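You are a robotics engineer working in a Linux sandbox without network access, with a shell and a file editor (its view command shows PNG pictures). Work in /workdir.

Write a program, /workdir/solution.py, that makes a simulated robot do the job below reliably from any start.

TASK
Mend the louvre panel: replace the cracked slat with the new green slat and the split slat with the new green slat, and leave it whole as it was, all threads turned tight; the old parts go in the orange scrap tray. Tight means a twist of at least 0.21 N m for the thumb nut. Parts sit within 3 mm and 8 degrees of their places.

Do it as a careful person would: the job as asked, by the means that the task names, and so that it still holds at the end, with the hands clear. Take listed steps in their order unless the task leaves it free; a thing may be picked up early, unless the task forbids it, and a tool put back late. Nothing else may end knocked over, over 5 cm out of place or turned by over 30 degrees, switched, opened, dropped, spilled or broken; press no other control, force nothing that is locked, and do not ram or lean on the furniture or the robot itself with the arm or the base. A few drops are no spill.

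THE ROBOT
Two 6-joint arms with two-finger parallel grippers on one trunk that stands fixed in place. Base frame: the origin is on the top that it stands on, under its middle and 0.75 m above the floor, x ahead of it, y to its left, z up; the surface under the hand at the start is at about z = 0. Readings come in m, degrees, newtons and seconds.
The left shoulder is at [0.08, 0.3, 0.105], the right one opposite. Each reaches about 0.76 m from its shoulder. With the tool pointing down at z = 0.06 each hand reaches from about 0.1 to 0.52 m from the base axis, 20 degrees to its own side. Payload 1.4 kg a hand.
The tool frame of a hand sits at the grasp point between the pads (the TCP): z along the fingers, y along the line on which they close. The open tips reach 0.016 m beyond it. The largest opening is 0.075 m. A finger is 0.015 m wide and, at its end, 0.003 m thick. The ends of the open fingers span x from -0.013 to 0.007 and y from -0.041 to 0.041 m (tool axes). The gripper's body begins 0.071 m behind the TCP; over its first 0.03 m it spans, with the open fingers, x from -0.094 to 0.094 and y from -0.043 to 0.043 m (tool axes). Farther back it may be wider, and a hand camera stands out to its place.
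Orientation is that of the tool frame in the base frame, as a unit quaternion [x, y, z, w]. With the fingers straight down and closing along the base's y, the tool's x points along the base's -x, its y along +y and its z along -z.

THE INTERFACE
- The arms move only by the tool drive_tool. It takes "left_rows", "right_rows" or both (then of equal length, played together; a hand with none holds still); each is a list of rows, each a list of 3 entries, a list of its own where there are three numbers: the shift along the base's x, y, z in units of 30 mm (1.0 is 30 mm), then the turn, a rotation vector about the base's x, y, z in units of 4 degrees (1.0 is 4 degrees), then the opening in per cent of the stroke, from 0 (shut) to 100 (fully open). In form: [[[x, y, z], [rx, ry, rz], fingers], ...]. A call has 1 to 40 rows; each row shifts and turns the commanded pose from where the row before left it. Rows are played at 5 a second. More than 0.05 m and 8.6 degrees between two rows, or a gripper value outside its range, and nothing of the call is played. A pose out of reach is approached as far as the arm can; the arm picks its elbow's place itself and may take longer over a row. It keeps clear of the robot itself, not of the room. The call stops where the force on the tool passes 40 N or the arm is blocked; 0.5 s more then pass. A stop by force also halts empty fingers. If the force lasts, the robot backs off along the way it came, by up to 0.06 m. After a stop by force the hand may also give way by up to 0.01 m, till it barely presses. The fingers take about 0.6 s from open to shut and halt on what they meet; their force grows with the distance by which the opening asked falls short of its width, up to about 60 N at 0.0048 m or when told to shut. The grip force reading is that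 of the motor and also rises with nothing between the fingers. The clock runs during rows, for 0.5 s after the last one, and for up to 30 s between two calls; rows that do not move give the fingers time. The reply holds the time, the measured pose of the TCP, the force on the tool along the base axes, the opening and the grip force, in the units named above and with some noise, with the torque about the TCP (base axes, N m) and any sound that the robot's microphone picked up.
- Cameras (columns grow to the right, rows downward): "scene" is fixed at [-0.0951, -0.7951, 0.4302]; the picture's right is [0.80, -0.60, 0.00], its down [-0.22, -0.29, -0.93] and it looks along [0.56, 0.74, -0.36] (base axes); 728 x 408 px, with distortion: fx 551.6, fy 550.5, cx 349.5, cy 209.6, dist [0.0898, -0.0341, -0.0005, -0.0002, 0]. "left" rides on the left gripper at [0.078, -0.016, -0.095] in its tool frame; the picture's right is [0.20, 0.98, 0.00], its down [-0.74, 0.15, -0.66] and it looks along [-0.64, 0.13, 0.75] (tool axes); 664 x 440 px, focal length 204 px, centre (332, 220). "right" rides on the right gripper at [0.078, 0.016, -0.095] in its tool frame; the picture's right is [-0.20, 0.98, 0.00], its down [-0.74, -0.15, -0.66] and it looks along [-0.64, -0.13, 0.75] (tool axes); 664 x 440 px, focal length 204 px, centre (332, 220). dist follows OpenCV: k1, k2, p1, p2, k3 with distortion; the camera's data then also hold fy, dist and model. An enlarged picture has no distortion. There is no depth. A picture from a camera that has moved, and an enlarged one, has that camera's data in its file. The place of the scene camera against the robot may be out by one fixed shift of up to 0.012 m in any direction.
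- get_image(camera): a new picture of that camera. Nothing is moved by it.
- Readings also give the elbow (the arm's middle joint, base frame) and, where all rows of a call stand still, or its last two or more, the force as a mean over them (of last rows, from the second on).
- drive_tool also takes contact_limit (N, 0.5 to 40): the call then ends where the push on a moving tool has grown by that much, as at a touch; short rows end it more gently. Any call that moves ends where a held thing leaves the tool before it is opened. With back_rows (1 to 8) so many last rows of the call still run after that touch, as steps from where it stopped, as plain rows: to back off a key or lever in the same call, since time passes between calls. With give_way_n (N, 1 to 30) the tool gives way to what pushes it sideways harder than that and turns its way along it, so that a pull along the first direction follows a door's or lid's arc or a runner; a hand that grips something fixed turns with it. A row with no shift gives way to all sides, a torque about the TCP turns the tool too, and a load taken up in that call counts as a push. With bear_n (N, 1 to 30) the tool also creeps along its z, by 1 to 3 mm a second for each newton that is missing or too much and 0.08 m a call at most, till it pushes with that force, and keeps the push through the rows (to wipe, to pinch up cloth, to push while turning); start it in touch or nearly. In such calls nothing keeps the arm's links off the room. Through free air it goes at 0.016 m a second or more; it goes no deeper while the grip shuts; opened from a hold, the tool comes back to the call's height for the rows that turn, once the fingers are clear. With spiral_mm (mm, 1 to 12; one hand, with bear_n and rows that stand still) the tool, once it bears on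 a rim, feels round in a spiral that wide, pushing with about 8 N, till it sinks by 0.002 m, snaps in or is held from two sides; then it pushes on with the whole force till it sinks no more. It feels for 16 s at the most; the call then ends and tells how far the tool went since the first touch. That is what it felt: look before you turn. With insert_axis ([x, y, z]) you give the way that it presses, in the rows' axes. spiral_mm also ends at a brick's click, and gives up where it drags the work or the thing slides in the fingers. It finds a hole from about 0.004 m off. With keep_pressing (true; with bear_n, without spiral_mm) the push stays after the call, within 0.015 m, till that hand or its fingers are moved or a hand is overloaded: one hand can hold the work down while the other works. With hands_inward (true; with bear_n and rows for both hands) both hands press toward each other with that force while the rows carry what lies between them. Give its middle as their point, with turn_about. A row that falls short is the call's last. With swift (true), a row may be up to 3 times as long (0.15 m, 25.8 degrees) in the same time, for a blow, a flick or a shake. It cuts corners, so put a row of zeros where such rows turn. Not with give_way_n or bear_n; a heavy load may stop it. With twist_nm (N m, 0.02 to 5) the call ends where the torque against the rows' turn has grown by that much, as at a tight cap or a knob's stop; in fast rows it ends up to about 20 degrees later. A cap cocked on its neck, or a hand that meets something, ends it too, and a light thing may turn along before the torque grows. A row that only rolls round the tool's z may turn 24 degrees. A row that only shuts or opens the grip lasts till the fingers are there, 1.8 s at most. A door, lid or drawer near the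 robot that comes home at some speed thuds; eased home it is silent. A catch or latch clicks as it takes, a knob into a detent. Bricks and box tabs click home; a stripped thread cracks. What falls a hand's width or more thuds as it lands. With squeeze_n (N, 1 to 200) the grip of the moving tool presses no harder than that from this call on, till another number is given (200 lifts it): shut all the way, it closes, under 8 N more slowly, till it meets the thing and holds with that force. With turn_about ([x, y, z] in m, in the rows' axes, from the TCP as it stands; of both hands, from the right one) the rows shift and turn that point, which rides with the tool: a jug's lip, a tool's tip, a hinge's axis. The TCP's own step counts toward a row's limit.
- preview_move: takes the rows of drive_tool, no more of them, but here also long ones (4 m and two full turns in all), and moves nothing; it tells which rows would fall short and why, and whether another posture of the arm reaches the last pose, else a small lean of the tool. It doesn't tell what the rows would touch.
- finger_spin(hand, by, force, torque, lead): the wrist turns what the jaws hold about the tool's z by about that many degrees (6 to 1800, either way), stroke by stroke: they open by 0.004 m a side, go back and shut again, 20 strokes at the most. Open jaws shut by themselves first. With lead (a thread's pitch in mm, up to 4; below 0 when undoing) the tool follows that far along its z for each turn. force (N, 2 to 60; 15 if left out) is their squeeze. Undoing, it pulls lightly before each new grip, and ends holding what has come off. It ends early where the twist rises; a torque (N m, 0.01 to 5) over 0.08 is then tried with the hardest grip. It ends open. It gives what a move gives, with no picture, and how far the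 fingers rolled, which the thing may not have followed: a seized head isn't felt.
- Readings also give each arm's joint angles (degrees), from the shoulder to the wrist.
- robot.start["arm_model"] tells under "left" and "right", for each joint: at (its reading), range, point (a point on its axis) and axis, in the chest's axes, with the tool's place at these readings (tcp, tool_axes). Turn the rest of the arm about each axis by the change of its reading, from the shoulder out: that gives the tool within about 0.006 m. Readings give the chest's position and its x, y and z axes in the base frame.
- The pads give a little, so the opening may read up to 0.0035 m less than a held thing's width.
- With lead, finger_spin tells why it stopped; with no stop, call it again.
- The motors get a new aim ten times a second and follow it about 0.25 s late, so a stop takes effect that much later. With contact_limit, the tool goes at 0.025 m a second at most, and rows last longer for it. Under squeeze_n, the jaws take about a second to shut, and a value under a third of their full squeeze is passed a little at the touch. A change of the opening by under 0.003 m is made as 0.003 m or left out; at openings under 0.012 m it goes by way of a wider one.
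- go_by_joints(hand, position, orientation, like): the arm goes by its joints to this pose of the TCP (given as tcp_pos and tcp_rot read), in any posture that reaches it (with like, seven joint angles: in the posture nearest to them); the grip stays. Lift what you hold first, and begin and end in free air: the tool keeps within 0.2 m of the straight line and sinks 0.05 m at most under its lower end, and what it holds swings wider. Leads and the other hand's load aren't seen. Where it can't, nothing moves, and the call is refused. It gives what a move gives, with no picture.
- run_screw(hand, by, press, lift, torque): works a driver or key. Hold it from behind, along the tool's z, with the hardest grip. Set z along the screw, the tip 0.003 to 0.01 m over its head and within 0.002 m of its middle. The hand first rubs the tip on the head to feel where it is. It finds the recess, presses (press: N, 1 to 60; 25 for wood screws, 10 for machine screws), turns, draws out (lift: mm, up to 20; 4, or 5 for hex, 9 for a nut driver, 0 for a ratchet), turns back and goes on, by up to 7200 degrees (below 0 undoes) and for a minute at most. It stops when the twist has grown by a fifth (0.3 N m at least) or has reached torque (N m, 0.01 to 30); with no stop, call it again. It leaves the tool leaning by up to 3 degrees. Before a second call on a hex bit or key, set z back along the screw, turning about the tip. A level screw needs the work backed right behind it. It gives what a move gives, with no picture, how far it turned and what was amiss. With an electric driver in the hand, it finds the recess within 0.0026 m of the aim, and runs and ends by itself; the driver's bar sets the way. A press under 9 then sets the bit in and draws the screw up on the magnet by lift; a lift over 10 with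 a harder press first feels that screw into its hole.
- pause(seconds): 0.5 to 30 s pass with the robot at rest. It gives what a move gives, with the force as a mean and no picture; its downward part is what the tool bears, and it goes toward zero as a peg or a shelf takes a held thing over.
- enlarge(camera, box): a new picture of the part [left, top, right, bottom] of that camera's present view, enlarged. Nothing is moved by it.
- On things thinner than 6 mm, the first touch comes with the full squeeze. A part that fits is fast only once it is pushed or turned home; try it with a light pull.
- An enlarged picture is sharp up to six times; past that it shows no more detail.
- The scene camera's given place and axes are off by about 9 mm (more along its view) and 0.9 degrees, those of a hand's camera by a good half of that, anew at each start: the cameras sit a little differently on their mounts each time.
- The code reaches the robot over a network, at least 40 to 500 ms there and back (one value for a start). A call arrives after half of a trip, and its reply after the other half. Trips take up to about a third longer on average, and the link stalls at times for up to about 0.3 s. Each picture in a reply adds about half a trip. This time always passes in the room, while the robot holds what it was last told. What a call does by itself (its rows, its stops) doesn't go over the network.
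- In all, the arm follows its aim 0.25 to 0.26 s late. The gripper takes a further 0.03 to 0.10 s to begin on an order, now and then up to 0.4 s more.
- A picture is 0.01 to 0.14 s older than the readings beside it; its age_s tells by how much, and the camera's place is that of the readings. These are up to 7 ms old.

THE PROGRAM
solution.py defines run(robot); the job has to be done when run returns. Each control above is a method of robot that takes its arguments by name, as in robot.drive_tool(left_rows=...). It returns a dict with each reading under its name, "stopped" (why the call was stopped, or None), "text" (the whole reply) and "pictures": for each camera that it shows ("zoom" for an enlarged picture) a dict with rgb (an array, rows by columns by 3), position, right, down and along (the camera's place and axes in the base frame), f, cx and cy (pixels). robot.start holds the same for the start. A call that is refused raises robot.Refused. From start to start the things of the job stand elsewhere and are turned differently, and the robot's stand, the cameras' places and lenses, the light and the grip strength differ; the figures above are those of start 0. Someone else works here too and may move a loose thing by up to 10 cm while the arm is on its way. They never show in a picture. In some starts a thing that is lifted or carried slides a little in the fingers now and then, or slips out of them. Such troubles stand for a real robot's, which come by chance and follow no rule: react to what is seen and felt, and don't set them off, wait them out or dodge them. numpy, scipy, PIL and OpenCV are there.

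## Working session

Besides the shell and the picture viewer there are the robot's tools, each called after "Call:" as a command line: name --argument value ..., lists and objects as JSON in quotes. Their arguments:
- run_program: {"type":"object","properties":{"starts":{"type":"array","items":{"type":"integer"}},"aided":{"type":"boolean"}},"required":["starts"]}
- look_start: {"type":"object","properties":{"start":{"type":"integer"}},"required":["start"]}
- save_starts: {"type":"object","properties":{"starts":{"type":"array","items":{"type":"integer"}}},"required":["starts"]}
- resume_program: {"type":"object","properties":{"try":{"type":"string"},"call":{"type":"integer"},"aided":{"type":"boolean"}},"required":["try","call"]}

Start 0 reads:
clock: 0.0
left_tcp_pos: [0.3947, 0.2966, 0.1138]
left_tcp_rot: [0.0, 1.0, -0.002, -0.017]
left_ft_force: [0.1, -0.5, 0.4]
left_torque: [0.02, 0.02, -0.01]
left_opening: 0.0751
left_grasp_force: 0.1
left_joint angles: [0.4, 25.8, 0.0, 75.8, 80.4, 89.8, 0.4]
left_elbow: [0.1951, 0.2988, 0.3429]
right_tcp_pos: [0.3981, -0.2963, 0.1195]
right_tcp_rot: [-0.001, 1.0, 0.002, -0.016]
right_ft_force: [0.1, -0.6, 0.0]
right_torque: [0.0, -0.02, 0.03]
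right_opening: 0.0751
right_grasp_force: 0.0
right_joint angles: [0.4, 26.5, 0.0, 73.4, 81.9, 89.8, 0.4]
right_elbow: [0.198, -0.2991, 0.341]
chest position: [-0.0001, -0.0001, 0.1049]
chest axes: [[1.0, 0.0, 0.0], [0.0, 1.0, 0.0], [0.0, 0.0, 1.0]]
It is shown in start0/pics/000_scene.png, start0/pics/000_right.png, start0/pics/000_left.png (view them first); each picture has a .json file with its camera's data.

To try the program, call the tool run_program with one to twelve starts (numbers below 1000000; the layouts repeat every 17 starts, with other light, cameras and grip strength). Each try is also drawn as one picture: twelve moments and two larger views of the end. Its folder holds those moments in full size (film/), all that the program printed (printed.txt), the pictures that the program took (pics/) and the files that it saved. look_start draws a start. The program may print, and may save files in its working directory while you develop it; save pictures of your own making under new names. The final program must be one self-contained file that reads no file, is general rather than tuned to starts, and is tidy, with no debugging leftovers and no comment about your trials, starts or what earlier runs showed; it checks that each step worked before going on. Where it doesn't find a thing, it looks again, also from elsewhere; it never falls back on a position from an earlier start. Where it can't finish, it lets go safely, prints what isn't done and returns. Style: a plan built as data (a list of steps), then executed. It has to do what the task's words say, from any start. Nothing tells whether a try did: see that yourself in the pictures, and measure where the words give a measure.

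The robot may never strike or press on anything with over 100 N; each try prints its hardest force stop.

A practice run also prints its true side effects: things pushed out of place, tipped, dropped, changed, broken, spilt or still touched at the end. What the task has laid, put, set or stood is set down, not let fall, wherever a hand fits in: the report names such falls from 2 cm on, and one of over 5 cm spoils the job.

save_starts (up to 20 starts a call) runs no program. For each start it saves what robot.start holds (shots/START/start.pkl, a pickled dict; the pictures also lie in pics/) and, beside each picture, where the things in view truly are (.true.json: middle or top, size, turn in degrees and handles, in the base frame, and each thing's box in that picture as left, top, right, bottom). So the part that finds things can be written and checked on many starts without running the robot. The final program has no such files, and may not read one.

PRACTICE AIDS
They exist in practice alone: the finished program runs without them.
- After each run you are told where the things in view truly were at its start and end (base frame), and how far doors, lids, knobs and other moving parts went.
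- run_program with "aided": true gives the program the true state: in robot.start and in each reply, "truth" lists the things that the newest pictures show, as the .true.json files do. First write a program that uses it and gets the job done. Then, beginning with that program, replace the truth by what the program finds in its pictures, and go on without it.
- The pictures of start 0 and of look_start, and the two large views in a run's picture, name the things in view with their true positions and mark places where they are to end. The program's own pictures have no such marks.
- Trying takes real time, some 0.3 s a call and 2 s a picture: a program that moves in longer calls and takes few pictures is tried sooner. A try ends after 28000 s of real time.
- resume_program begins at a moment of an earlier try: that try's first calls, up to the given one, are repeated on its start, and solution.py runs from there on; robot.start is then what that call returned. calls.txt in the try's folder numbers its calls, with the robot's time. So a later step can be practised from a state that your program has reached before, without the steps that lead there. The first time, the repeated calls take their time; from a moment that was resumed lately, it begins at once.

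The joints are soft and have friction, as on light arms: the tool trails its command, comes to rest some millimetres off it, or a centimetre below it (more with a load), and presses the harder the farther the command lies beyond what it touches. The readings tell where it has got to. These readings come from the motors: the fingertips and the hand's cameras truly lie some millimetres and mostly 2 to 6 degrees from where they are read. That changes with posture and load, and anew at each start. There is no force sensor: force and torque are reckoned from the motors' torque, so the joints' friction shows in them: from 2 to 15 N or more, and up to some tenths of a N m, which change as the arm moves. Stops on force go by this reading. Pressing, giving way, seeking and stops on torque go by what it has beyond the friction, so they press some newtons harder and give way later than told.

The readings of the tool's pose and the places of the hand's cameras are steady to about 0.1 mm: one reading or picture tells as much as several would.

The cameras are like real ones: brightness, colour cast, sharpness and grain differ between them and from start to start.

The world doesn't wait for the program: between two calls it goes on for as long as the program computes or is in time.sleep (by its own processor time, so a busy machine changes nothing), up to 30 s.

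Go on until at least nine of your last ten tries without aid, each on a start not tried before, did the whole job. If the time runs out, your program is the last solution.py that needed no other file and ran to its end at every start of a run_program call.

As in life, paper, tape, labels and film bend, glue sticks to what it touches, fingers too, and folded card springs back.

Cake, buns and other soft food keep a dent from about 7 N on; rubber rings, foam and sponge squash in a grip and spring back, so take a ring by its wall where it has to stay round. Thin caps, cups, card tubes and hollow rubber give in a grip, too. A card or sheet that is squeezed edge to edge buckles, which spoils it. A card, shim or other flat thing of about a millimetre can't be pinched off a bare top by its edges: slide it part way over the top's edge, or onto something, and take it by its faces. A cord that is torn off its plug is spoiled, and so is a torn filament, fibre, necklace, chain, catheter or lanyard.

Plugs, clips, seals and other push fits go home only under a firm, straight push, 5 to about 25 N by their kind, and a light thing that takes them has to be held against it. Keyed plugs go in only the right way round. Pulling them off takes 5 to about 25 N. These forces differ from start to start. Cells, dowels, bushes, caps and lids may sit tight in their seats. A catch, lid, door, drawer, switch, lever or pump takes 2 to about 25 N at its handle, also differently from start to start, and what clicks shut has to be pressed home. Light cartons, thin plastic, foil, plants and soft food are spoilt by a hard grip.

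```bash
cd /workdir; ls -laR . | head -50; for f in start0/pics/*.json; do echo $f; cat $f; echo; done; nproc; free -g; python3 -V
```

```text
.:
total 16
drwxr-xr-x  4 agent agent 4096 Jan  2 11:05 .
drwxr-xr-x 22 root  root  4096 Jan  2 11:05 ..
drwxr-xr-x  2 agent agent 4096 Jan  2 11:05 pics
drwxr-xr-x  3 agent agent 4096 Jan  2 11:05 start0

./pics:
total 8
drwxr-xr-x 2 agent agent 4096 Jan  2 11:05 .
drwxr-xr-x 4 agent agent 4096 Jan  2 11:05 ..

./start0:
total 12
drwxr-xr-x 3 agent agent 4096 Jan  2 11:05 .
drwxr-xr-x 4 agent agent 4096 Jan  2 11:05 ..
drwxr-xr-x 2 agent agent 4096 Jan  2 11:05 pics

./start0/pics:
total 1348
drwxr-xr-x 2 agent agent   4096 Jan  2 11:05 .
drwxr-xr-x 3 agent agent   4096 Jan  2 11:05 ..
-rw-r--r-- 1 agent agent    194 Jan  1  1970 000_left.json
-rw-r--r-- 1 agent agent 407813 Jan  1  1970 000_left.png
-rw-r--r-- 1 agent agent    197 Jan  1  1970 000_right.json
-rw-r--r-- 1 agent agent 474187 Jan  1  1970 000_right.png
-rw-r--r-- 1 agent agent    280 Jan  1  1970 000_scene.json
-rw-r--r-- 1 agent agent 473269 Jan  1  1970 000_scene.png
start0/pics/000_left.json
{"position": [0.32, 0.281, 0.2126], "right": [-0.2033, 0.9791, 0.0031], "down": [0.7606, 0.156, 0.6302], "along": [0.6166, 0.1304, -0.7764], "f": 204.1, "cx": 332.0, "cy": 220.0, "age_s": 0.055}
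start0/pics/000_right.json
{"position": [0.323, -0.2813, 0.2171], "right": [0.201, 0.9796, -0.0027], "down": [0.759, -0.154, 0.6328], "along": [0.6194, -0.1293, -0.7744], "f": 204.1, "cx": 332.0, "cy": 220.0, "age_s": 0.033}
start0/pics/000_scene.json
{"position": [-0.0951, -0.7951, 0.4302], "right": [0.7967, -0.6044, 0.0], "down": [-0.2174, -0.2865, -0.9331], "along": [0.5639, 0.7434, -0.3597], "f": 551.6, "cx": 349.5, "cy": 209.6, "fy": 550.5, "dist": [0.0898, -0.0341, -0.0005, -0.0002, 0], "model": "radial", "age_s": 0.109}
2
               total        used        free      shared  buff/cache   available
Mem:               3           0           3           0           0           3
Swap:              0           0           0
Python 3.13.15
```

View /workdir/start0/pics/000_scene.png

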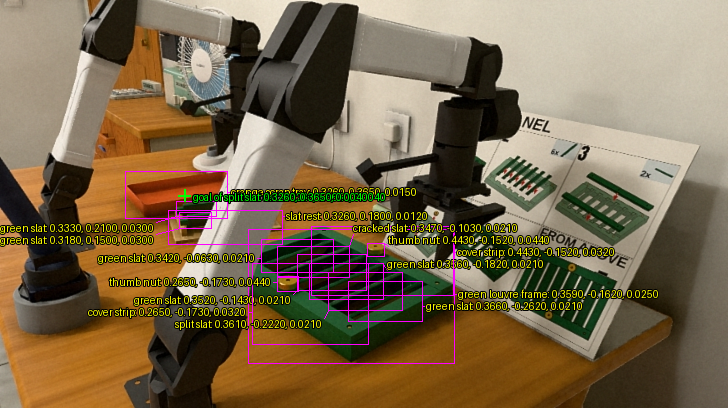

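View /workdir/start0/pics/000_right.png

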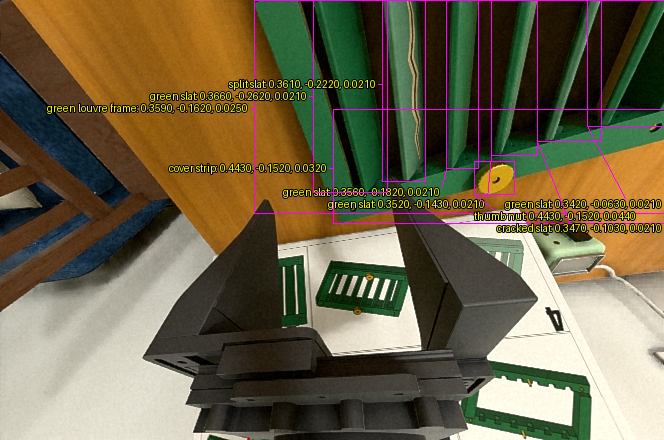

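View /workdir/start0/pics/000_left.png

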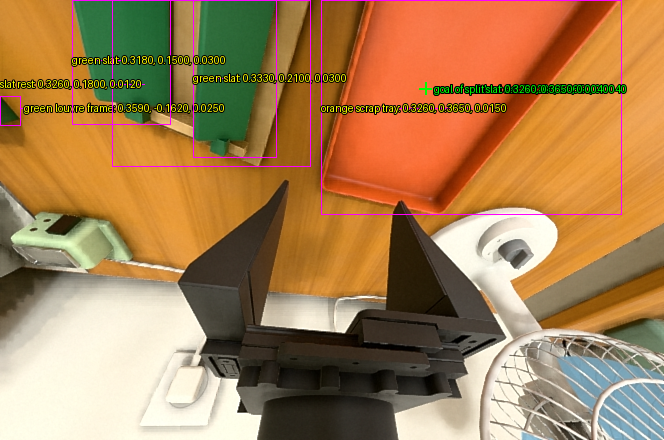

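Call:
save_starts --starts '[0,1,2,3,4,5,6,7,8,9,10,11,12,13,14,15,16]'

```text
shots/0: start.pkl, pics/000_scene.true.json, pics/000_right.true.json, pics/000_left.true.json
shots/1: start.pkl, pics/000_scene.true.json, pics/000_right.true.json, pics/000_left.true.json
shots/2: start.pkl, pics/000_scene.true.json, pics/000_right.true.json, pics/000_left.true.json
shots/3: start.pkl, pics/000_scene.true.json, pics/000_right.true.json, pics/000_left.true.json
shots/4: start.pkl, pics/000_scene.true.json, pics/000_right.true.json, pics/000_left.true.json
shots/5: start.pkl, pics/000_scene.true.json, pics/000_right.true.json, pics/000_left.true.json
shots/6: start.pkl, pics/000_scene.true.json, pics/000_right.true.json, pics/000_left.true.json
shots/7: start.pkl, pics/000_scene.true.json, pics/000_right.true.json, pics/000_left.true.json
shots/8: start.pkl, pics/000_scene.true.json, pics/000_right.true.json, pics/000_left.true.json
shots/9: start.pkl, pics/000_scene.true.json, pics/000_right.true.json, pics/000_left.true.json
shots/10: start.pkl, pics/000_scene.true.json, pics/000_right.true.json, pics/000_left.true.json
shots/11: start.pkl, pics/000_scene.true.json, pics/000_right.true.json, pics/000_left.true.json
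shots/12: start.pkl, pics/000_scene.true.json, pics/000_right.true.json, pics/000_left.true.json
shots/13: start.pkl, pics/000_scene.true.json, pics/000_right.true.json, pics/000_left.true.json
shots/14: start.pkl, pics/000_scene.true.json, pics/000_right.true.json, pics/000_left.true.json
shots/15: start.pkl, pics/000_scene.true.json, pics/000_right.true.json, pics/000_left.true.json
shots/16: start.pkl, pics/000_scene.true.json, pics/000_right.true.json, pics/000_left.true.json
```

```bash
cd /workdir; ls shots/0 shots/0/pics; cat shots/0/pics/000_scene.true.json; echo; python3 -c "
import pickle
d=pickle.load(open('shots/0/start.pkl','rb'))
for k,v in d.items():
    if k=='pictures':
        for c,p in v.items(): print(c,{a:(b.shape if a=='rgb' else b) for a,b in p.items()})
    else: print(k,repr(v))
"; pip list 2>/dev/null; which gcc g++ cc
```

```text
shots/0:
pics
start.pkl

shots/0/pics:
000_left.json
000_left.png
000_left.true.json
000_right.json
000_right.png
000_right.true.json
000_scene.json
000_scene.png
000_scene.true.json
{"time_s": 0.0, "things": [{"name": "green louvre frame", "centre": [0.359, -0.162, 0.025], "size": [0.3, 0.221, 0.049], "yaw": -83.0, "tilt": 0, "foot_top_z": [0.0, 0.049], "box": [248, 229, 454, 363]}, {"name": "green slat", "centre": [0.342, -0.063, 0.021], "size": [0.033, 0.172, 0.038], "yaw": -83.0, "tilt": 0, "foot_top_z": [0.002, 0.04], "box": [261, 239, 333, 272]}, {"name": "green slat", "centre": [0.333, 0.21, 0.03], "size": [0.033, 0.172, 0.038], "yaw": -104.0, "tilt": 0, "foot_top_z": [0.011, 0.049], "box": [176, 201, 216, 216]}, {"name": "green slat", "centre": [0.352, -0.143, 0.021], "size": [0.033, 0.172, 0.038], "yaw": -83.0, "tilt": 0, "foot_top_z": [0.002, 0.04], "box": [297, 254, 366, 290]}, {"name": "green slat", "centre":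 [0.356, -0.182, 0.021], "size": [0.033, 0.172, 0.038], "yaw": -83.0, "tilt": 0, "foot_top_z": [0.002, 0.04], "box": [309, 263, 383, 299]}, {"name": "green slat", "centre": [0.318, 0.15, 0.03], "size": [0.033, 0.172, 0.038], "yaw": -104.0, "tilt": 0, "foot_top_z": [0.011, 0.049], "box": [179, 212, 211, 228]}, {"name": "green slat", "centre": [0.366, -0.262, 0.021], "size": [0.033, 0.172, 0.038], "yaw": -83.0, "tilt": 0, "foot_top_z": [0.002, 0.04], "box": [348, 281, 422, 321]}, {"name": "cover strip", "centre": [0.265, -0.173, 0.032], "size": [0.296, 0.029, 0.01], "yaw": -83.0, "tilt": 0, "foot_top_z": [0.027, 0.037], "box": [252, 263, 368, 344]}, {"name": "cover strip", "centre": [0.443, -0.152, 0.032], "size": [0.296, 0.029, 0.01], "yaw": -83.0, "tilt": 0, "foot_top_z": [0.027, 0.037], "box": [311, 226, 453, 295]}, {"name": "thumb nut", "centre": [0.265, -0.173, 0.044], "size": [0.028, 0.028, 0.014], "yaw": -83.0, "tilt": 0, "foot_top_z": [0.037, 0.051], "box": [277, 276, 298, 291]}, {"name": "thumb nut", "centre": [0.443, -0.152, 0.044], "size": [0.028, 0.028, 0.014], "yaw": -83.0, "tilt": 0, "foot_top_z": [0.037, 0.051], "box": [367, 243, 384, 256]}, {"name": "cracked slat", "centre": [0.347, -0.103, 0.021], "size": [0.033, 0.172, 0.038], "yaw": -83.0, "tilt": 0, "foot_top_z": [0.002, 0.04], "box": [277, 246, 349, 277]}, {"name": "split slat", "centre": [0.361, -0.222, 0.021], "size": [0.033, 0.172, 0.038], "yaw": -83.0, "tilt": 0, "foot_top_z": [0.002, 0.04], "box": [328, 272, 402, 310]}, {"name": "orange scrap tray", "top": [0.326, 0.365, 0.004], "size": [0.14, 0.22], "yaw": -92.0}, {"name": "orange scrap tray", "centre": [0.326, 0.365, 0.015], "size": [0.15, 0.23, 0.03], "yaw": -92.0, "tilt": 0, "foot_top_z": [0.0, 0.03], "box": [125, 171, 227, 218]}, {"name": "slat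 rest", "centre": [0.326, 0.18, 0.012], "size": [0.13, 0.2, 0.024], "yaw": -104.0, "tilt": 0, "foot_top_z": [0.0, 0.024], "box": [168, 210, 282, 244]}]}
stopped None
text 'clock: 0.0\nleft_tcp_pos: [0.3947, 0.2966, 0.1138]\nleft_tcp_rot: [0.0, 1.0, -0.002, -0.017]\nleft_ft_force: [0.1, -0.5, 0.4]\nleft_torque: [0.02, 0.02, -0.01]\nleft_opening: 0.0751\nleft_grasp_force: 0.1\nleft_joint angles: [0.4, 25.8, 0.0, 75.8, 80.4, 89.8, 0.4]\nleft_elbow: [0.1951, 0.2988, 0.3429]\nright_tcp_pos: [0.3981, -0.2963, 0.1195]\nright_tcp_rot: [-0.001, 1.0, 0.002, -0.016]\nright_ft_force: [0.1, -0.6, 0.0]\nright_torque: [0.0, -0.02, 0.03]\nright_opening: 0.0751\nright_grasp_force: 0.0\nright_joint angles: [0.4, 26.5, 0.0, 73.4, 81.9, 89.8, 0.4]\nright_elbow: [0.198, -0.2991, 0.341]\nchest position: [-0.0001, -0.0001, 0.1049]\nchest axes: [[1.0, 0.0, 0.0], [0.0, 1.0, 0.0], [0.0, 0.0, 1.0]]'
clock 0.0
left_tcp_pos [0.3947, 0.2966, 0.1138]
left_tcp_rot [0.0, 1.0, -0.002, -0.017]
left_ft_force [0.1, -0.5, 0.4]
left_torque [0.02, 0.02, -0.01]
left_opening 0.0751
left_grasp_force 0.1
left_joint angles [0.4, 25.8, 0.0, 75.8, 80.4, 89.8, 0.4]
left_elbow [0.1951, 0.2988, 0.3429]
right_tcp_pos [0.3981, -0.2963, 0.1195]
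right_tcp_rot [-0.001, 1.0, 0.002, -0.016]
right_ft_force [0.1, -0.6, 0.0]
right_torque [0.0, -0.02, 0.03]
right_opening 0.0751
right_grasp_force 0.0
right_joint angles [0.4, 26.5, 0.0, 73.4, 81.9, 89.8, 0.4]
right_elbow [0.198, -0.2991, 0.341]
chest position [-0.0001, -0.0001, 0.1049]
chest axes [[1.0, 0.0, 0.0], [0.0, 1.0, 0.0], [0.0, 0.0, 1.0]]
scene {'position': array([-0.0951, -0.7951,  0.4302]), 'right': array([ 0.7967, -0.6044,  0.    ]), 'down': array([-0.2174, -0.2865, -0.9331]), 'along': array([ 0.5639,  0.7434, -0.3597]), 'f': 551.6, 'cx': 349.5, 'cy': 209.6, 'fy': 550.5, 'dist': array([ 0.0898, -0.0341, -0.0005, -0.0002,  0.    ]), 'model': 'radial', 'age_s': 0.109, 'rgb': (408, 728, 3)}
right {'position': array([ 0.323 , -0.2813,  0.2171]), 'right': array([ 0.201 ,  0.9796, -0.0027]), 'down': array([ 0.759 , -0.154 ,  0.6328]), 'along': array([ 0.6194, -0.1293, -0.7744]), 'f': 204.1, 'cx': 332.0, 'cy': 220.0, 'age_s': 0.033, 'rgb': (440, 664, 3)}
left {'position': array([0.32  , 0.281 , 0.2126]), 'right': array([-0.2033,  0.9791,  0.0031]), 'down': array([0.7606, 0.156 , 0.6302]), 'along': array([ 0.6166,  0.1304, -0.7764]), 'f': 204.1, 'cx': 332.0, 'cy': 220.0, 'age_s': 0.055, 'rgb': (440, 664, 3)}
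arm_model {'left': {'at': [0.4, 25.79, 0.01, 75.75, 80.41, 89.76, 0.41], 'range': [[-148.0, 173.0], [-88.0, 118.0], [0.0, 0.0], [2.0, 175.0], [-88.0, 88.0], [2.0, 178.0], [-118.0, 118.0]], 'point': [[0.06, 0.3, -0.0409], [0.08, 0.2998, 0.0], [0.08, 0.2998, 0.0], [0.1949, 0.299, 0.2377], [0.4469, 0.2973, 0.2475], [0.4839, 0.297, 0.1722], [0.4432, 0.2972, 0.1383]], 'axis': [[0.0, 0.0, -1.0], [0.007, 1.0, 0.0], [0.0, 0.0, 0.0], [0.007, 1.0, 0.0], [0.007, 1.0, 0.0], [0.9994, -0.007, -0.034], [0.0341, 0.0039, 0.9994]], 'slides': [False, False, False, False, False, False, False], 'tcp': [0.3947, 0.2966, 0.0088], 'tool_axes': [[-0.9994, -0.0001, 0.0341], [-0.0003, 1.0, -0.0039], [-0.0341, -0.0039, -0.9994]]}, 'right': {'at': [0.45, 26.45, 0.0, 73.43, 81.87, 89.77, 0.35], 'range': [[-148.0, 173.0], [-88.0, 118.0], [0.0, 0.0], [2.0, 175.0], [-88.0, 88.0], [2.0, 178.0], [-118.0, 118.0]], 'point': [[0.06, -0.3, -0.0409], [0.08, -0.2998, 0.0], [0.08, -0.2998, 0.0], [0.1976, -0.2989, 0.2364], [0.4492, -0.2969, 0.2535], [0.4865, -0.2967, 0.1783], [0.4459, -0.2969, 0.1442]], 'axis': [[0.0, 0.0, 1.0], [-0.0078, 1.0, 0.0], [0.0, 0.0, 0.0], [-0.0078, 1.0, 0.0], [-0.0078, 1.0, 0.0], [-0.9995, -0.0078, 0.0307], [-0.0307, 0.0038, -0.9995]], 'slides': [False, False, False, False, False, False, False], 'tcp': [0.3979, -0.2964, 0.0146], 'tool_axes': [[-0.9995, -0.0016, 0.0307], [-0.0015, 1.0, 0.0038], [-0.0307, 0.0038, -0.9995]]}}which: no gcc in (/usr/local/sbin:/usr/local/bin:/usr/sbin:/usr/bin:/sbin:/bin)
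which: no g++ in (/usr/local/sbin:/usr/local/bin:/usr/sbin:/usr/bin:/sbin:/bin)
which: no cc in (/usr/local/sbin:/usr/local/bin:/usr/sbin:/usr/bin:/sbin:/bin)
```

```bash
cd /workdir; mkdir -p tmp; python3 -c "
from PIL import Image
for j,rng in enumerate([range(0,6),range(6,12),range(12,17)]):
    W=Image.new('RGB',(728*2,408*3))
    for i,s in enumerate(rng):
        W.paste(Image.open(f'shots/{s}/pics/000_scene.png'),((i%2)*728,(i//2)*408))
    W.save(f'tmp/scenes{j}.png')
"
```

```text
(no output)
```

View /workdir/tmp/scenes0.png

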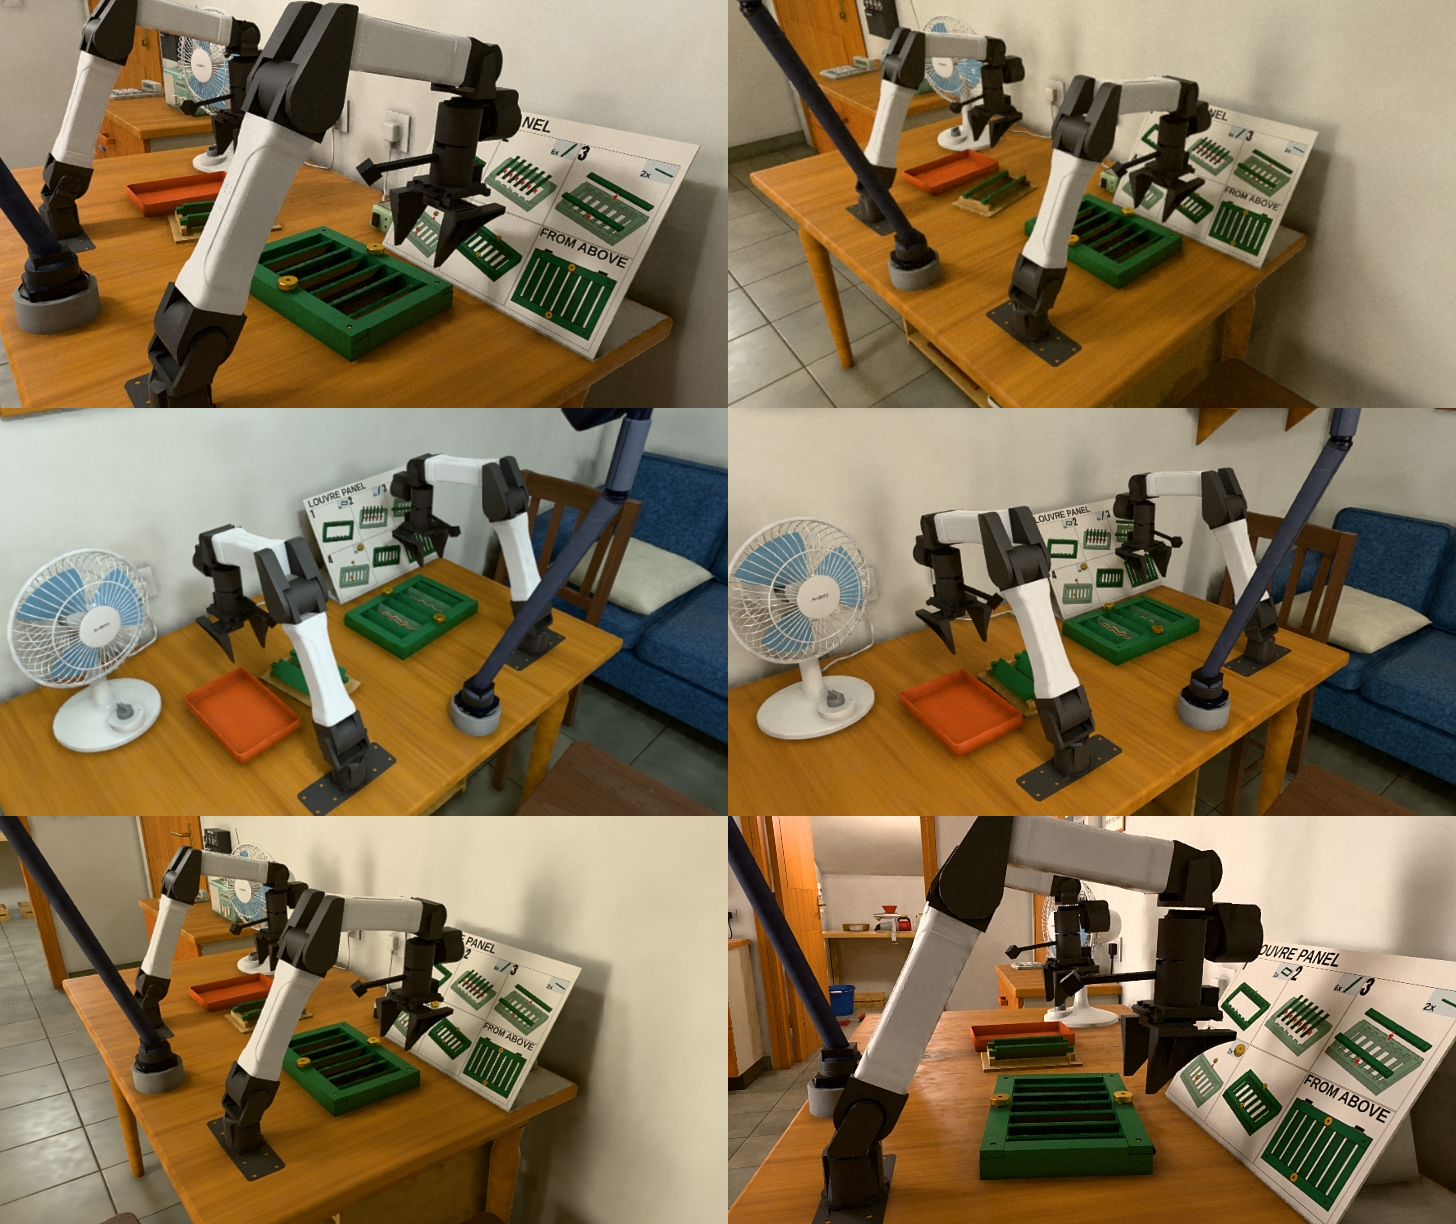

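```bash
cd /workdir; python3 -c "
import json,pickle
for s in range(17):
    T={}
    for c in ['scene','left','right']:
        for t in json.load(open(f'shots/{s}/pics/000_{c}.true.json'))['things']:
            if 'centre' in t: T[(t['name'],tuple(t['centre']))]=t
    d=pickle.load(open(f'shots/{s}/start.pkl','rb'))
    print(s,d['left_tcp_pos'],d['right_tcp_pos'],d['chest position'],d['pictures']['scene']['position'])
    for k,t in T.items():
        if t['name'] in('green louvre frame','orange scrap tray','slat rest','cracked slat','split slat') or t['name'] not in ('green slat','cover strip','thumb nut'): print('   ',t['name'],t['centre'],t['size'],t['yaw'])
    print('    n slats', sum(t['name']=='green slat' for t in T.values()))
"
```

```text
0 [0.3947, 0.2966, 0.1138] [0.3981, -0.2963, 0.1195] [-0.0001, -0.0001, 0.1049] [-0.0951 -0.7951  0.4302]
    green louvre frame [0.359, -0.162, 0.025] [0.3, 0.221, 0.049] -83.0
    cracked slat [0.347, -0.103, 0.021] [0.033, 0.172, 0.038] -83.0
    split slat [0.361, -0.222, 0.021] [0.033, 0.172, 0.038] -83.0
    orange scrap tray [0.326, 0.365, 0.015] [0.15, 0.23, 0.03] -92.0
    slat rest [0.326, 0.18, 0.012] [0.13, 0.2, 0.024] -104.0
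    n slats 6
1 [0.3973, 0.2965, 0.1133] [0.3974, -0.2964, 0.1202] [0.0, -0.0, 0.105] [-0.4109 -0.9125  0.6962]
    green louvre frame [0.373, -0.184, 0.025] [0.3, 0.221, 0.049] -91.0
    cracked slat [0.368, -0.124, 0.021] [0.033, 0.172, 0.038] -91.0
    split slat [0.366, -0.244, 0.021] [0.033, 0.172, 0.038] -91.0
    orange scrap tray [0.329, 0.368, 0.015] [0.15, 0.23, 0.03] -88.0
    slat rest [0.337, 0.174, 0.012] [0.13, 0.2, 0.024] -77.0
    n slats 6
2 [0.3965, 0.2967, 0.1137] [0.3976, -0.2968, 0.1203] [-0.0002, -0.0001, 0.105] [-0.4782  0.7504  0.8617]
    green louvre frame [0.352, -0.173, 0.025] [0.3, 0.221, 0.049] -88.0
    cracked slat [0.344, -0.113, 0.021] [0.033, 0.172, 0.038] -88.0
    split slat [0.348, -0.233, 0.021] [0.033, 0.172, 0.038] -88.0
    orange scrap tray [0.334, 0.365, 0.015] [0.15, 0.23, 0.03] -90.0
    slat rest [0.325, 0.188, 0.012] [0.13, 0.2, 0.024] -80.0
    n slats 6
3 [0.3971, 0.2967, 0.1124] [0.3978, -0.2965, 0.1188] [0.0001, 0.0002, 0.105] [-0.5406  0.8284  0.6717]
    green louvre frame [0.358, -0.164, 0.025] [0.3, 0.221, 0.049] -92.0
    cracked slat [0.355, -0.104, 0.021] [0.033, 0.172, 0.038] -92.0
    split slat [0.35, -0.223, 0.021] [0.033, 0.172, 0.038] -92.0
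    orange scrap tray [0.32, 0.37, 0.015] [0.15, 0.23, 0.03] -90.0
    slat rest [0.32, 0.207, 0.012] [0.13, 0.2, 0.024] -94.0
    n slats 6
4 [0.3966, 0.2967, 0.1124] [0.3982, -0.2971, 0.1191] [-0.0001, -0.0002, 0.105] [-0.2297 -1.0791  0.6143]
    green louvre frame [0.349, -0.173, 0.025] [0.3, 0.221, 0.049] -91.0
    cracked slat [0.344, -0.113, 0.021] [0.033, 0.172, 0.038] -91.0
    split slat [0.343, -0.233, 0.021] [0.033, 0.172, 0.038] -91.0
    orange scrap tray [0.328, 0.368, 0.015] [0.15, 0.23, 0.03] -89.0
    slat rest [0.339, 0.177, 0.012] [0.13, 0.2, 0.024] -92.0
    n slats 6
5 [0.3985, 0.297, 0.1177] [0.3974, -0.2968, 0.12] [0.0, -0.0, 0.1049] [ 0.1762 -0.9167  0.3249]
    green louvre frame [0.33, -0.169, 0.025] [0.3, 0.221, 0.049] -99.0
    cracked slat [0.334, -0.109, 0.021] [0.033, 0.172, 0.038] -99.0
    split slat [0.315, -0.228, 0.021] [0.033, 0.172, 0.038] -99.0
    orange scrap tray [0.333, 0.362, 0.015] [0.15, 0.23, 0.03] -88.0
    slat rest [0.33, 0.194, 0.012] [0.13, 0.2, 0.024] -91.0
    n slats 6
6 [0.3985, 0.2966, 0.1177] [0.3994, -0.2974, 0.1279] [-0.0001, -0.0, 0.105] [-0.3357  1.0502  1.3339]
    green louvre frame [0.338, -0.181, 0.025] [0.3, 0.221, 0.049] -96.0
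    cracked slat [0.339, -0.12, 0.021] [0.033, 0.172, 0.038] -96.0
    split slat [0.326, -0.24, 0.021] [0.033, 0.172, 0.038] -96.0
    orange scrap tray [0.313, 0.358, 0.015] [0.15, 0.23, 0.03] -91.0
    slat rest [0.34, 0.182, 0.012] [0.13, 0.2, 0.024] -80.0
    n slats 6
7 [0.3967, 0.2969, 0.1138] [0.3969, -0.2963, 0.121] [-0.0001, -0.0002, 0.1051] [-0.4917  0.7966  0.8257]
    green louvre frame [0.338, -0.171, 0.025] [0.3, 0.221, 0.049] -102.0
    cracked slat [0.346, -0.111, 0.021] [0.033, 0.172, 0.038] -102.0
    split slat [0.32, -0.229, 0.021] [0.033, 0.172, 0.038] -102.0
    orange scrap tray [0.332, 0.37, 0.015] [0.15, 0.23, 0.03] -90.0
    slat rest [0.328, 0.212, 0.012] [0.13, 0.2, 0.024] -89.0
    n slats 6
8 [0.3974, 0.2964, 0.1142] [0.397, -0.2974, 0.1211] [0.0002, -0.0001, 0.1049] [ 0.0931 -0.202   1.0738]
    green louvre frame [0.337, -0.188, 0.025] [0.3, 0.221, 0.049] -92.0
    cracked slat [0.334, -0.127, 0.021] [0.033, 0.172, 0.038] -92.0
    split slat [0.329, -0.247, 0.021] [0.033, 0.172, 0.038] -92.0
    orange scrap tray [0.32, 0.37, 0.015] [0.15, 0.23, 0.03] -90.0
    slat rest [0.336, 0.201, 0.012] [0.13, 0.2, 0.024] -88.0
    n slats 6
9 [0.3971, 0.2967, 0.1131] [0.3978, -0.2971, 0.1199] [0.0001, -0.0001, 0.1049] [-0.1504 -0.7911  0.3222]
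    green louvre frame [0.359, -0.177, 0.025] [0.3, 0.221, 0.049] -80.0
    cracked slat [0.343, -0.119, 0.021] [0.033, 0.172, 0.038] -80.0
    split slat [0.363, -0.237, 0.021] [0.033, 0.172, 0.038] -80.0
    orange scrap tray [0.322, 0.362, 0.015] [0.15, 0.23, 0.03] -86.0
    slat rest [0.321, 0.183, 0.012] [0.13, 0.2, 0.024] -85.0
    n slats 6
10 [0.3973, 0.2968, 0.1143] [0.3968, -0.2968, 0.1215] [-0.0001, -0.0, 0.105] [-0.0165 -0.1948  1.0609]
    green louvre frame [0.295, -0.168, 0.025] [0.3, 0.221, 0.049] -104.0
    cracked slat [0.304, -0.109, 0.021] [0.033, 0.172, 0.038] -104.0
    split slat [0.275, -0.225, 0.021] [0.033, 0.172, 0.038] -104.0
    louvre leaflet [0.57, -0.285, 0.133] [0.42, 0.193, 0.265] -90.0
    orange scrap tray [0.27, 0.37, 0.015] [0.15, 0.23, 0.03] -90.0
    n slats 6
11 [0.3969, 0.2962, 0.1125] [0.3976, -0.2965, 0.119] [-0.0002, -0.0001, 0.1052] [-0.8423  1.0923  0.7493]
    green louvre frame [0.357, -0.17, 0.025] [0.3, 0.221, 0.049] -97.0
    cracked slat [0.359, -0.11, 0.021] [0.033, 0.172, 0.038] -97.0
    split slat [0.345, -0.229, 0.021] [0.033, 0.172, 0.038] -97.0
    orange scrap tray [0.323, 0.36, 0.015] [0.15, 0.23, 0.03] -86.0
    slat rest [0.344, 0.177, 0.012] [0.13, 0.2, 0.024] -93.0
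    n slats 6
12 [0.3978, 0.2969, 0.125] [0.3986, -0.2975, 0.128] [0.0002, 0.0001, 0.105] [ 0.1879 -0.8958  0.4244]
    green louvre frame [0.328, -0.19, 0.025] [0.3, 0.221, 0.049] -92.0
    cracked slat [0.325, -0.13, 0.021] [0.033, 0.172, 0.038] -92.0
    split slat [0.319, -0.25, 0.021] [0.033, 0.172, 0.038] -92.0
    orange scrap tray [0.32, 0.37, 0.015] [0.15, 0.23, 0.03] -90.0
    slat rest [0.316, 0.194, 0.012] [0.13, 0.2, 0.024] -97.0
    n slats 6
13 [0.3966, 0.2967, 0.1137] [0.3978, -0.2972, 0.1204] [0.0, -0.0002, 0.1051] [-0.3071  0.8632  0.9562]
    green louvre frame [0.306, -0.168, 0.025] [0.3, 0.221, 0.049] -103.0
    cracked slat [0.315, -0.109, 0.021] [0.033, 0.172, 0.038] -103.0
    split slat [0.287, -0.225, 0.021] [0.033, 0.172, 0.038] -103.0
    louvre leaflet [0.57, -0.285, 0.133] [0.42, 0.193, 0.265] -90.0
    orange scrap tray [0.27, 0.37, 0.015] [0.15, 0.23, 0.03] -90.0
    n slats 6
14 [0.3975, 0.2963, 0.1026] [0.3975, -0.2973, 0.1205] [0.0001, -0.0001, 0.1049] [ 0.0171 -0.2316  1.0336]
    green louvre frame [0.362, -0.183, 0.025] [0.3, 0.221, 0.049] -84.0
    cracked slat [0.35, -0.124, 0.021] [0.033, 0.172, 0.038] -84.0
    split slat [0.363, -0.243, 0.021] [0.033, 0.172, 0.038] -84.0
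    orange scrap tray [0.32, 0.37, 0.015] [0.15, 0.23, 0.03] -90.0
    slat rest [0.327, 0.181, 0.012] [0.13, 0.2, 0.024] -78.0
    n slats 6
15 [0.3979, 0.2966, 0.1179] [0.3982, -0.2966, 0.1199] [-0.0, -0.0001, 0.105] [-0.4503 -0.9963  0.4362]
    green louvre frame [0.361, -0.185, 0.025] [0.3, 0.221, 0.049] -96.0
    cracked slat [0.362, -0.124, 0.021] [0.033, 0.172, 0.038] -96.0
    split slat [0.349, -0.244, 0.021] [0.033, 0.172, 0.038] -96.0
    orange scrap tray [0.311, 0.365, 0.015] [0.15, 0.23, 0.03] -93.0
    slat rest [0.343, 0.191, 0.012] [0.13, 0.2, 0.024] -85.0
    n slats 6
16 [0.3981, 0.2968, 0.1173] [0.3989, -0.2964, 0.1278] [-0.0001, -0.0001, 0.105] [-0.5467  1.0074  1.2216]
    green louvre frame [0.339, -0.185, 0.025] [0.3, 0.221, 0.049] -95.0
    cracked slat [0.339, -0.125, 0.021] [0.033, 0.172, 0.038] -95.0
    split slat [0.329, -0.244, 0.021] [0.033, 0.172, 0.038] -95.0
    orange scrap tray [0.331, 0.352, 0.015] [0.15, 0.23, 0.03] -90.0
    slat rest [0.312, 0.169, 0.012] [0.13, 0.2, 0.024] -91.0
    n slats 6
```

View /workdir/tmp/scenes1.png

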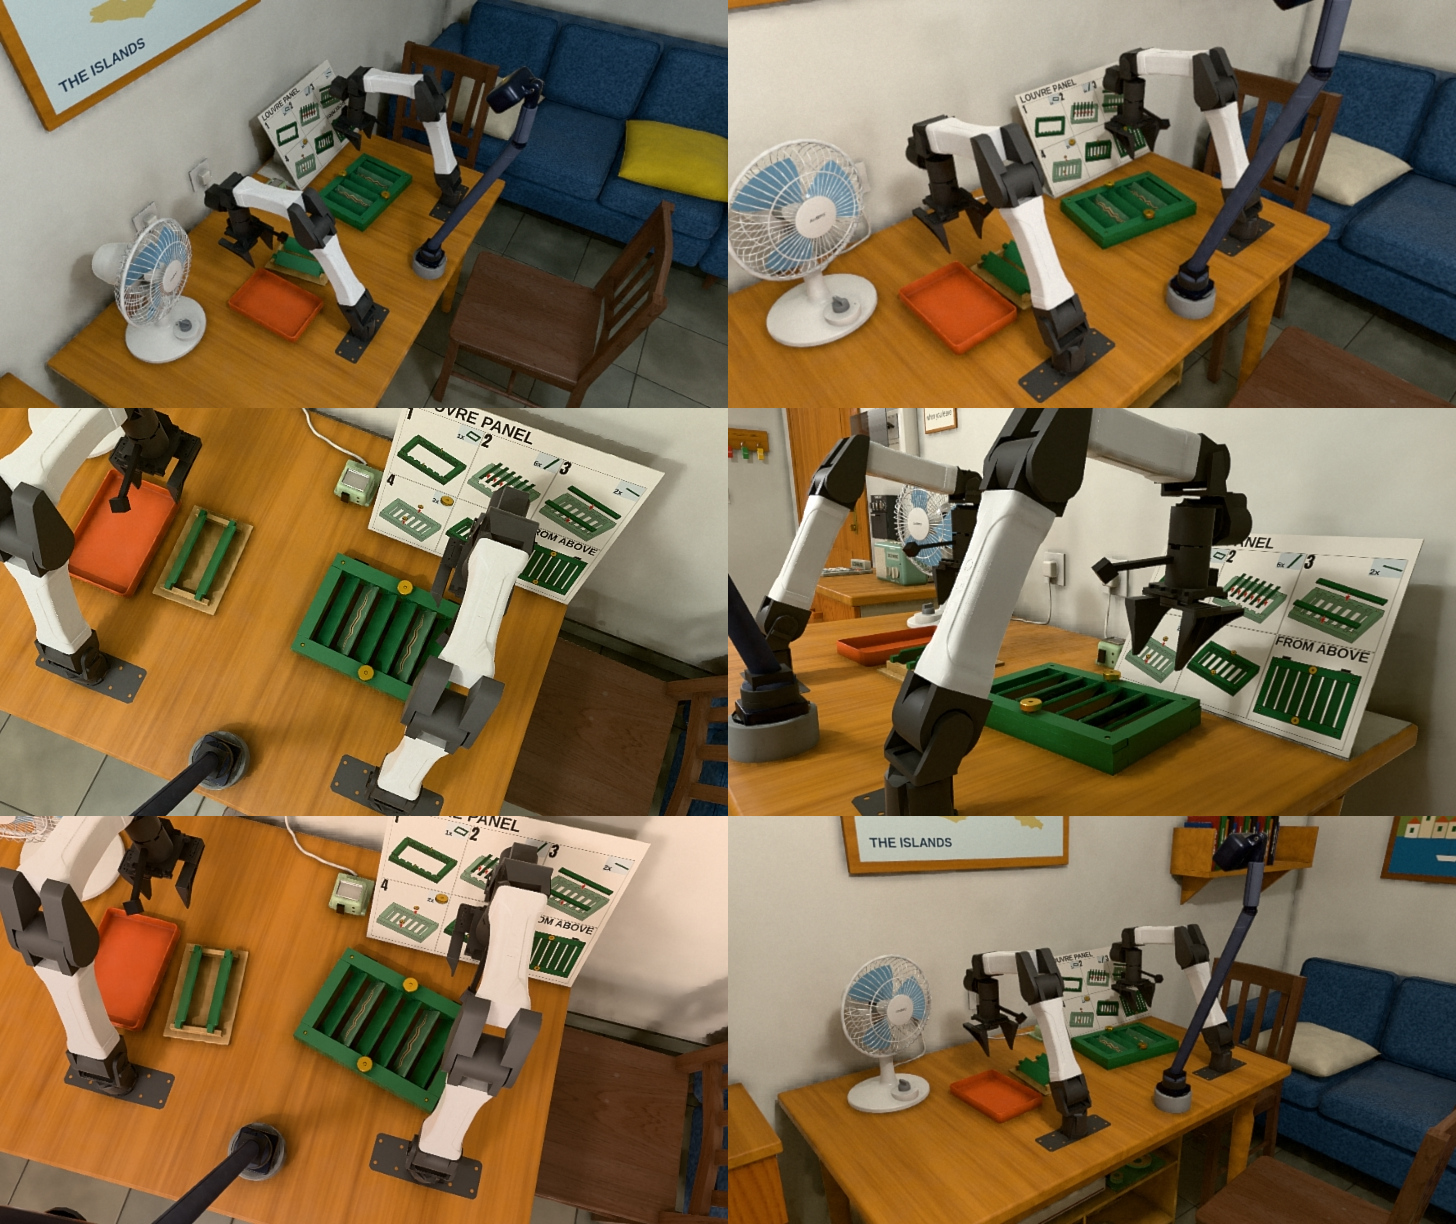

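```bash
cd /workdir; python3 -c "
from PIL import Image
W=Image.new('RGB',(664*2,440*3))
for i,s in enumerate([1,10,13]):
    W.paste(Image.open(f'shots/{s}/pics/000_left.png'),(664,i*440))
    W.paste(Image.open(f'shots/{s}/pics/000_right.png'),(0,i*440))
W.save(f'tmp/hands.png')
"; python3 -c "
import json
for s in (10,13):
  for c in ['scene','left','right']:
    print(s,c)
    for t in json.load(open(f'/workdir/shots/{s}/pics/000_{c}.true.json'))['things']:
        if c=='scene' or c=='left': print('  ',t['name'],t.get('centre'),t.get('size'),t.get('yaw'),t.get('foot_top_z'))
"
```

```text
10 scene
   green louvre frame [0.295, -0.168, 0.025] [0.3, 0.221, 0.049] -104.0 [0.0, 0.049]
   green slat [0.314, -0.07, 0.021] [0.033, 0.172, 0.038] -104.0 [0.002, 0.04]
   green slat [0.264, 0.23, 0.03] [0.033, 0.172, 0.038] -83.0 [0.011, 0.049]
   green slat [0.295, -0.147, 0.021] [0.033, 0.172, 0.038] -104.0 [0.002, 0.04]
   green slat [0.285, -0.186, 0.021] [0.033, 0.172, 0.038] -104.0 [0.002, 0.04]
   green slat [0.272, 0.168, 0.03] [0.033, 0.172, 0.038] -83.0 [0.011, 0.049]
   green slat [0.266, -0.264, 0.021] [0.033, 0.172, 0.038] -104.0 [0.002, 0.04]
   cover strip [0.203, -0.145, 0.032] [0.296, 0.029, 0.01] -104.0 [0.027, 0.037]
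   cover strip [0.377, -0.189, 0.032] [0.296, 0.029, 0.01] -104.0 [0.027, 0.037]
   thumb nut [0.203, -0.145, 0.044] [0.028, 0.028, 0.014] -104.0 [0.037, 0.051]
   thumb nut [0.377, -0.189, 0.044] [0.028, 0.028, 0.014] -104.0 [0.037, 0.051]
   cracked slat [0.304, -0.109, 0.021] [0.033, 0.172, 0.038] -104.0 [0.002, 0.04]
   split slat [0.275, -0.225, 0.021] [0.033, 0.172, 0.038] -104.0 [0.002, 0.04]
   orange scrap tray None [0.14, 0.22] -90.0 None
   louvre leaflet [0.57, -0.285, 0.133] [0.42, 0.193, 0.265] -90.0 [0.0, 0.265]
   orange scrap tray [0.27, 0.37, 0.015] [0.15, 0.23, 0.03] -90.0 [0.0, 0.03]
10 left
   green louvre frame [0.295, -0.168, 0.025] [0.3, 0.221, 0.049] -104.0 [0.0, 0.049]
   green slat [0.314, -0.07, 0.021] [0.033, 0.172, 0.038] -104.0 [0.002, 0.04]
   green slat [0.264, 0.23, 0.03] [0.033, 0.172, 0.038] -83.0 [0.011, 0.049]
   green slat [0.295, -0.147, 0.021] [0.033, 0.172, 0.038] -104.0 [0.002, 0.04]
   green slat [0.285, -0.186, 0.021] [0.033, 0.172, 0.038] -104.0 [0.002, 0.04]
   green slat [0.272, 0.168, 0.03] [0.033, 0.172, 0.038] -83.0 [0.011, 0.049]
   green slat [0.266, -0.264, 0.021] [0.033, 0.172, 0.038] -104.0 [0.002, 0.04]
   cover strip [0.203, -0.145, 0.032] [0.296, 0.029, 0.01] -104.0 [0.027, 0.037]
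   cover strip [0.377, -0.189, 0.032] [0.296, 0.029, 0.01] -104.0 [0.027, 0.037]
   thumb nut [0.203, -0.145, 0.044] [0.028, 0.028, 0.014] -104.0 [0.037, 0.051]
   thumb nut [0.377, -0.189, 0.044] [0.028, 0.028, 0.014] -104.0 [0.037, 0.051]
   cracked slat [0.304, -0.109, 0.021] [0.033, 0.172, 0.038] -104.0 [0.002, 0.04]
   split slat [0.275, -0.225, 0.021] [0.033, 0.172, 0.038] -104.0 [0.002, 0.04]
   orange scrap tray None [0.14, 0.22] -90.0 None
   louvre leaflet [0.57, -0.285, 0.133] [0.42, 0.193, 0.265] -90.0 [0.0, 0.265]
   orange scrap tray [0.27, 0.37, 0.015] [0.15, 0.23, 0.03] -90.0 [0.0, 0.03]
10 right
13 scene
   green louvre frame [0.306, -0.168, 0.025] [0.3, 0.221, 0.049] -103.0 [0.0, 0.049]
   green slat [0.324, -0.07, 0.021] [0.033, 0.172, 0.038] -103.0 [0.002, 0.04]
   green slat [0.269, 0.233, 0.03] [0.033, 0.172, 0.038] -96.0 [0.011, 0.049]
   green slat [0.306, -0.148, 0.021] [0.033, 0.172, 0.038] -103.0 [0.002, 0.04]
   green slat [0.296, -0.187, 0.021] [0.033, 0.172, 0.038] -103.0 [0.002, 0.04]
   green slat [0.262, 0.171, 0.03] [0.033, 0.172, 0.038] -96.0 [0.011, 0.049]
   green slat [0.278, -0.264, 0.021] [0.033, 0.172, 0.038] -103.0 [0.002, 0.04]
   cover strip [0.213, -0.146, 0.032] [0.296, 0.029, 0.01] -103.0 [0.027, 0.037]
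   cover strip [0.389, -0.188, 0.032] [0.296, 0.029, 0.01] -103.0 [0.027, 0.037]
   thumb nut [0.213, -0.146, 0.044] [0.028, 0.028, 0.014] -103.0 [0.037, 0.051]
   thumb nut [0.389, -0.188, 0.044] [0.028, 0.028, 0.014] -103.0 [0.037, 0.051]
   cracked slat [0.315, -0.109, 0.021] [0.033, 0.172, 0.038] -103.0 [0.002, 0.04]
   split slat [0.287, -0.225, 0.021] [0.033, 0.172, 0.038] -103.0 [0.002, 0.04]
   orange scrap tray None [0.14, 0.22] -90.0 None
   louvre leaflet [0.57, -0.285, 0.133] [0.42, 0.193, 0.265] -90.0 [0.0, 0.265]
   orange scrap tray [0.27, 0.37, 0.015] [0.15, 0.23, 0.03] -90.0 [0.0, 0.03]
13 left
   green louvre frame [0.306, -0.168, 0.025] [0.3, 0.221, 0.049] -103.0 [0.0, 0.049]
   green slat [0.324, -0.07, 0.021] [0.033, 0.172, 0.038] -103.0 [0.002, 0.04]
   green slat [0.269, 0.233, 0.03] [0.033, 0.172, 0.038] -96.0 [0.011, 0.049]
   green slat [0.306, -0.148, 0.021] [0.033, 0.172, 0.038] -103.0 [0.002, 0.04]
   green slat [0.296, -0.187, 0.021] [0.033, 0.172, 0.038] -103.0 [0.002, 0.04]
   green slat [0.262, 0.171, 0.03] [0.033, 0.172, 0.038] -96.0 [0.011, 0.049]
   green slat [0.278, -0.264, 0.021] [0.033, 0.172, 0.038] -103.0 [0.002, 0.04]
   cover strip [0.213, -0.146, 0.032] [0.296, 0.029, 0.01] -103.0 [0.027, 0.037]
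   cover strip [0.389, -0.188, 0.032] [0.296, 0.029, 0.01] -103.0 [0.027, 0.037]
   thumb nut [0.213, -0.146, 0.044] [0.028, 0.028, 0.014] -103.0 [0.037, 0.051]
   thumb nut [0.389, -0.188, 0.044] [0.028, 0.028, 0.014] -103.0 [0.037, 0.051]
   cracked slat [0.315, -0.109, 0.021] [0.033, 0.172, 0.038] -103.0 [0.002, 0.04]
   split slat [0.287, -0.225, 0.021] [0.033, 0.172, 0.038] -103.0 [0.002, 0.04]
   orange scrap tray None [0.14, 0.22] -90.0 None
   louvre leaflet [0.57, -0.285, 0.133] [0.42, 0.193, 0.265] -90.0 [0.0, 0.265]
   orange scrap tray [0.27, 0.37, 0.015] [0.15, 0.23, 0.03] -90.0 [0.0, 0.03]
13 right
```

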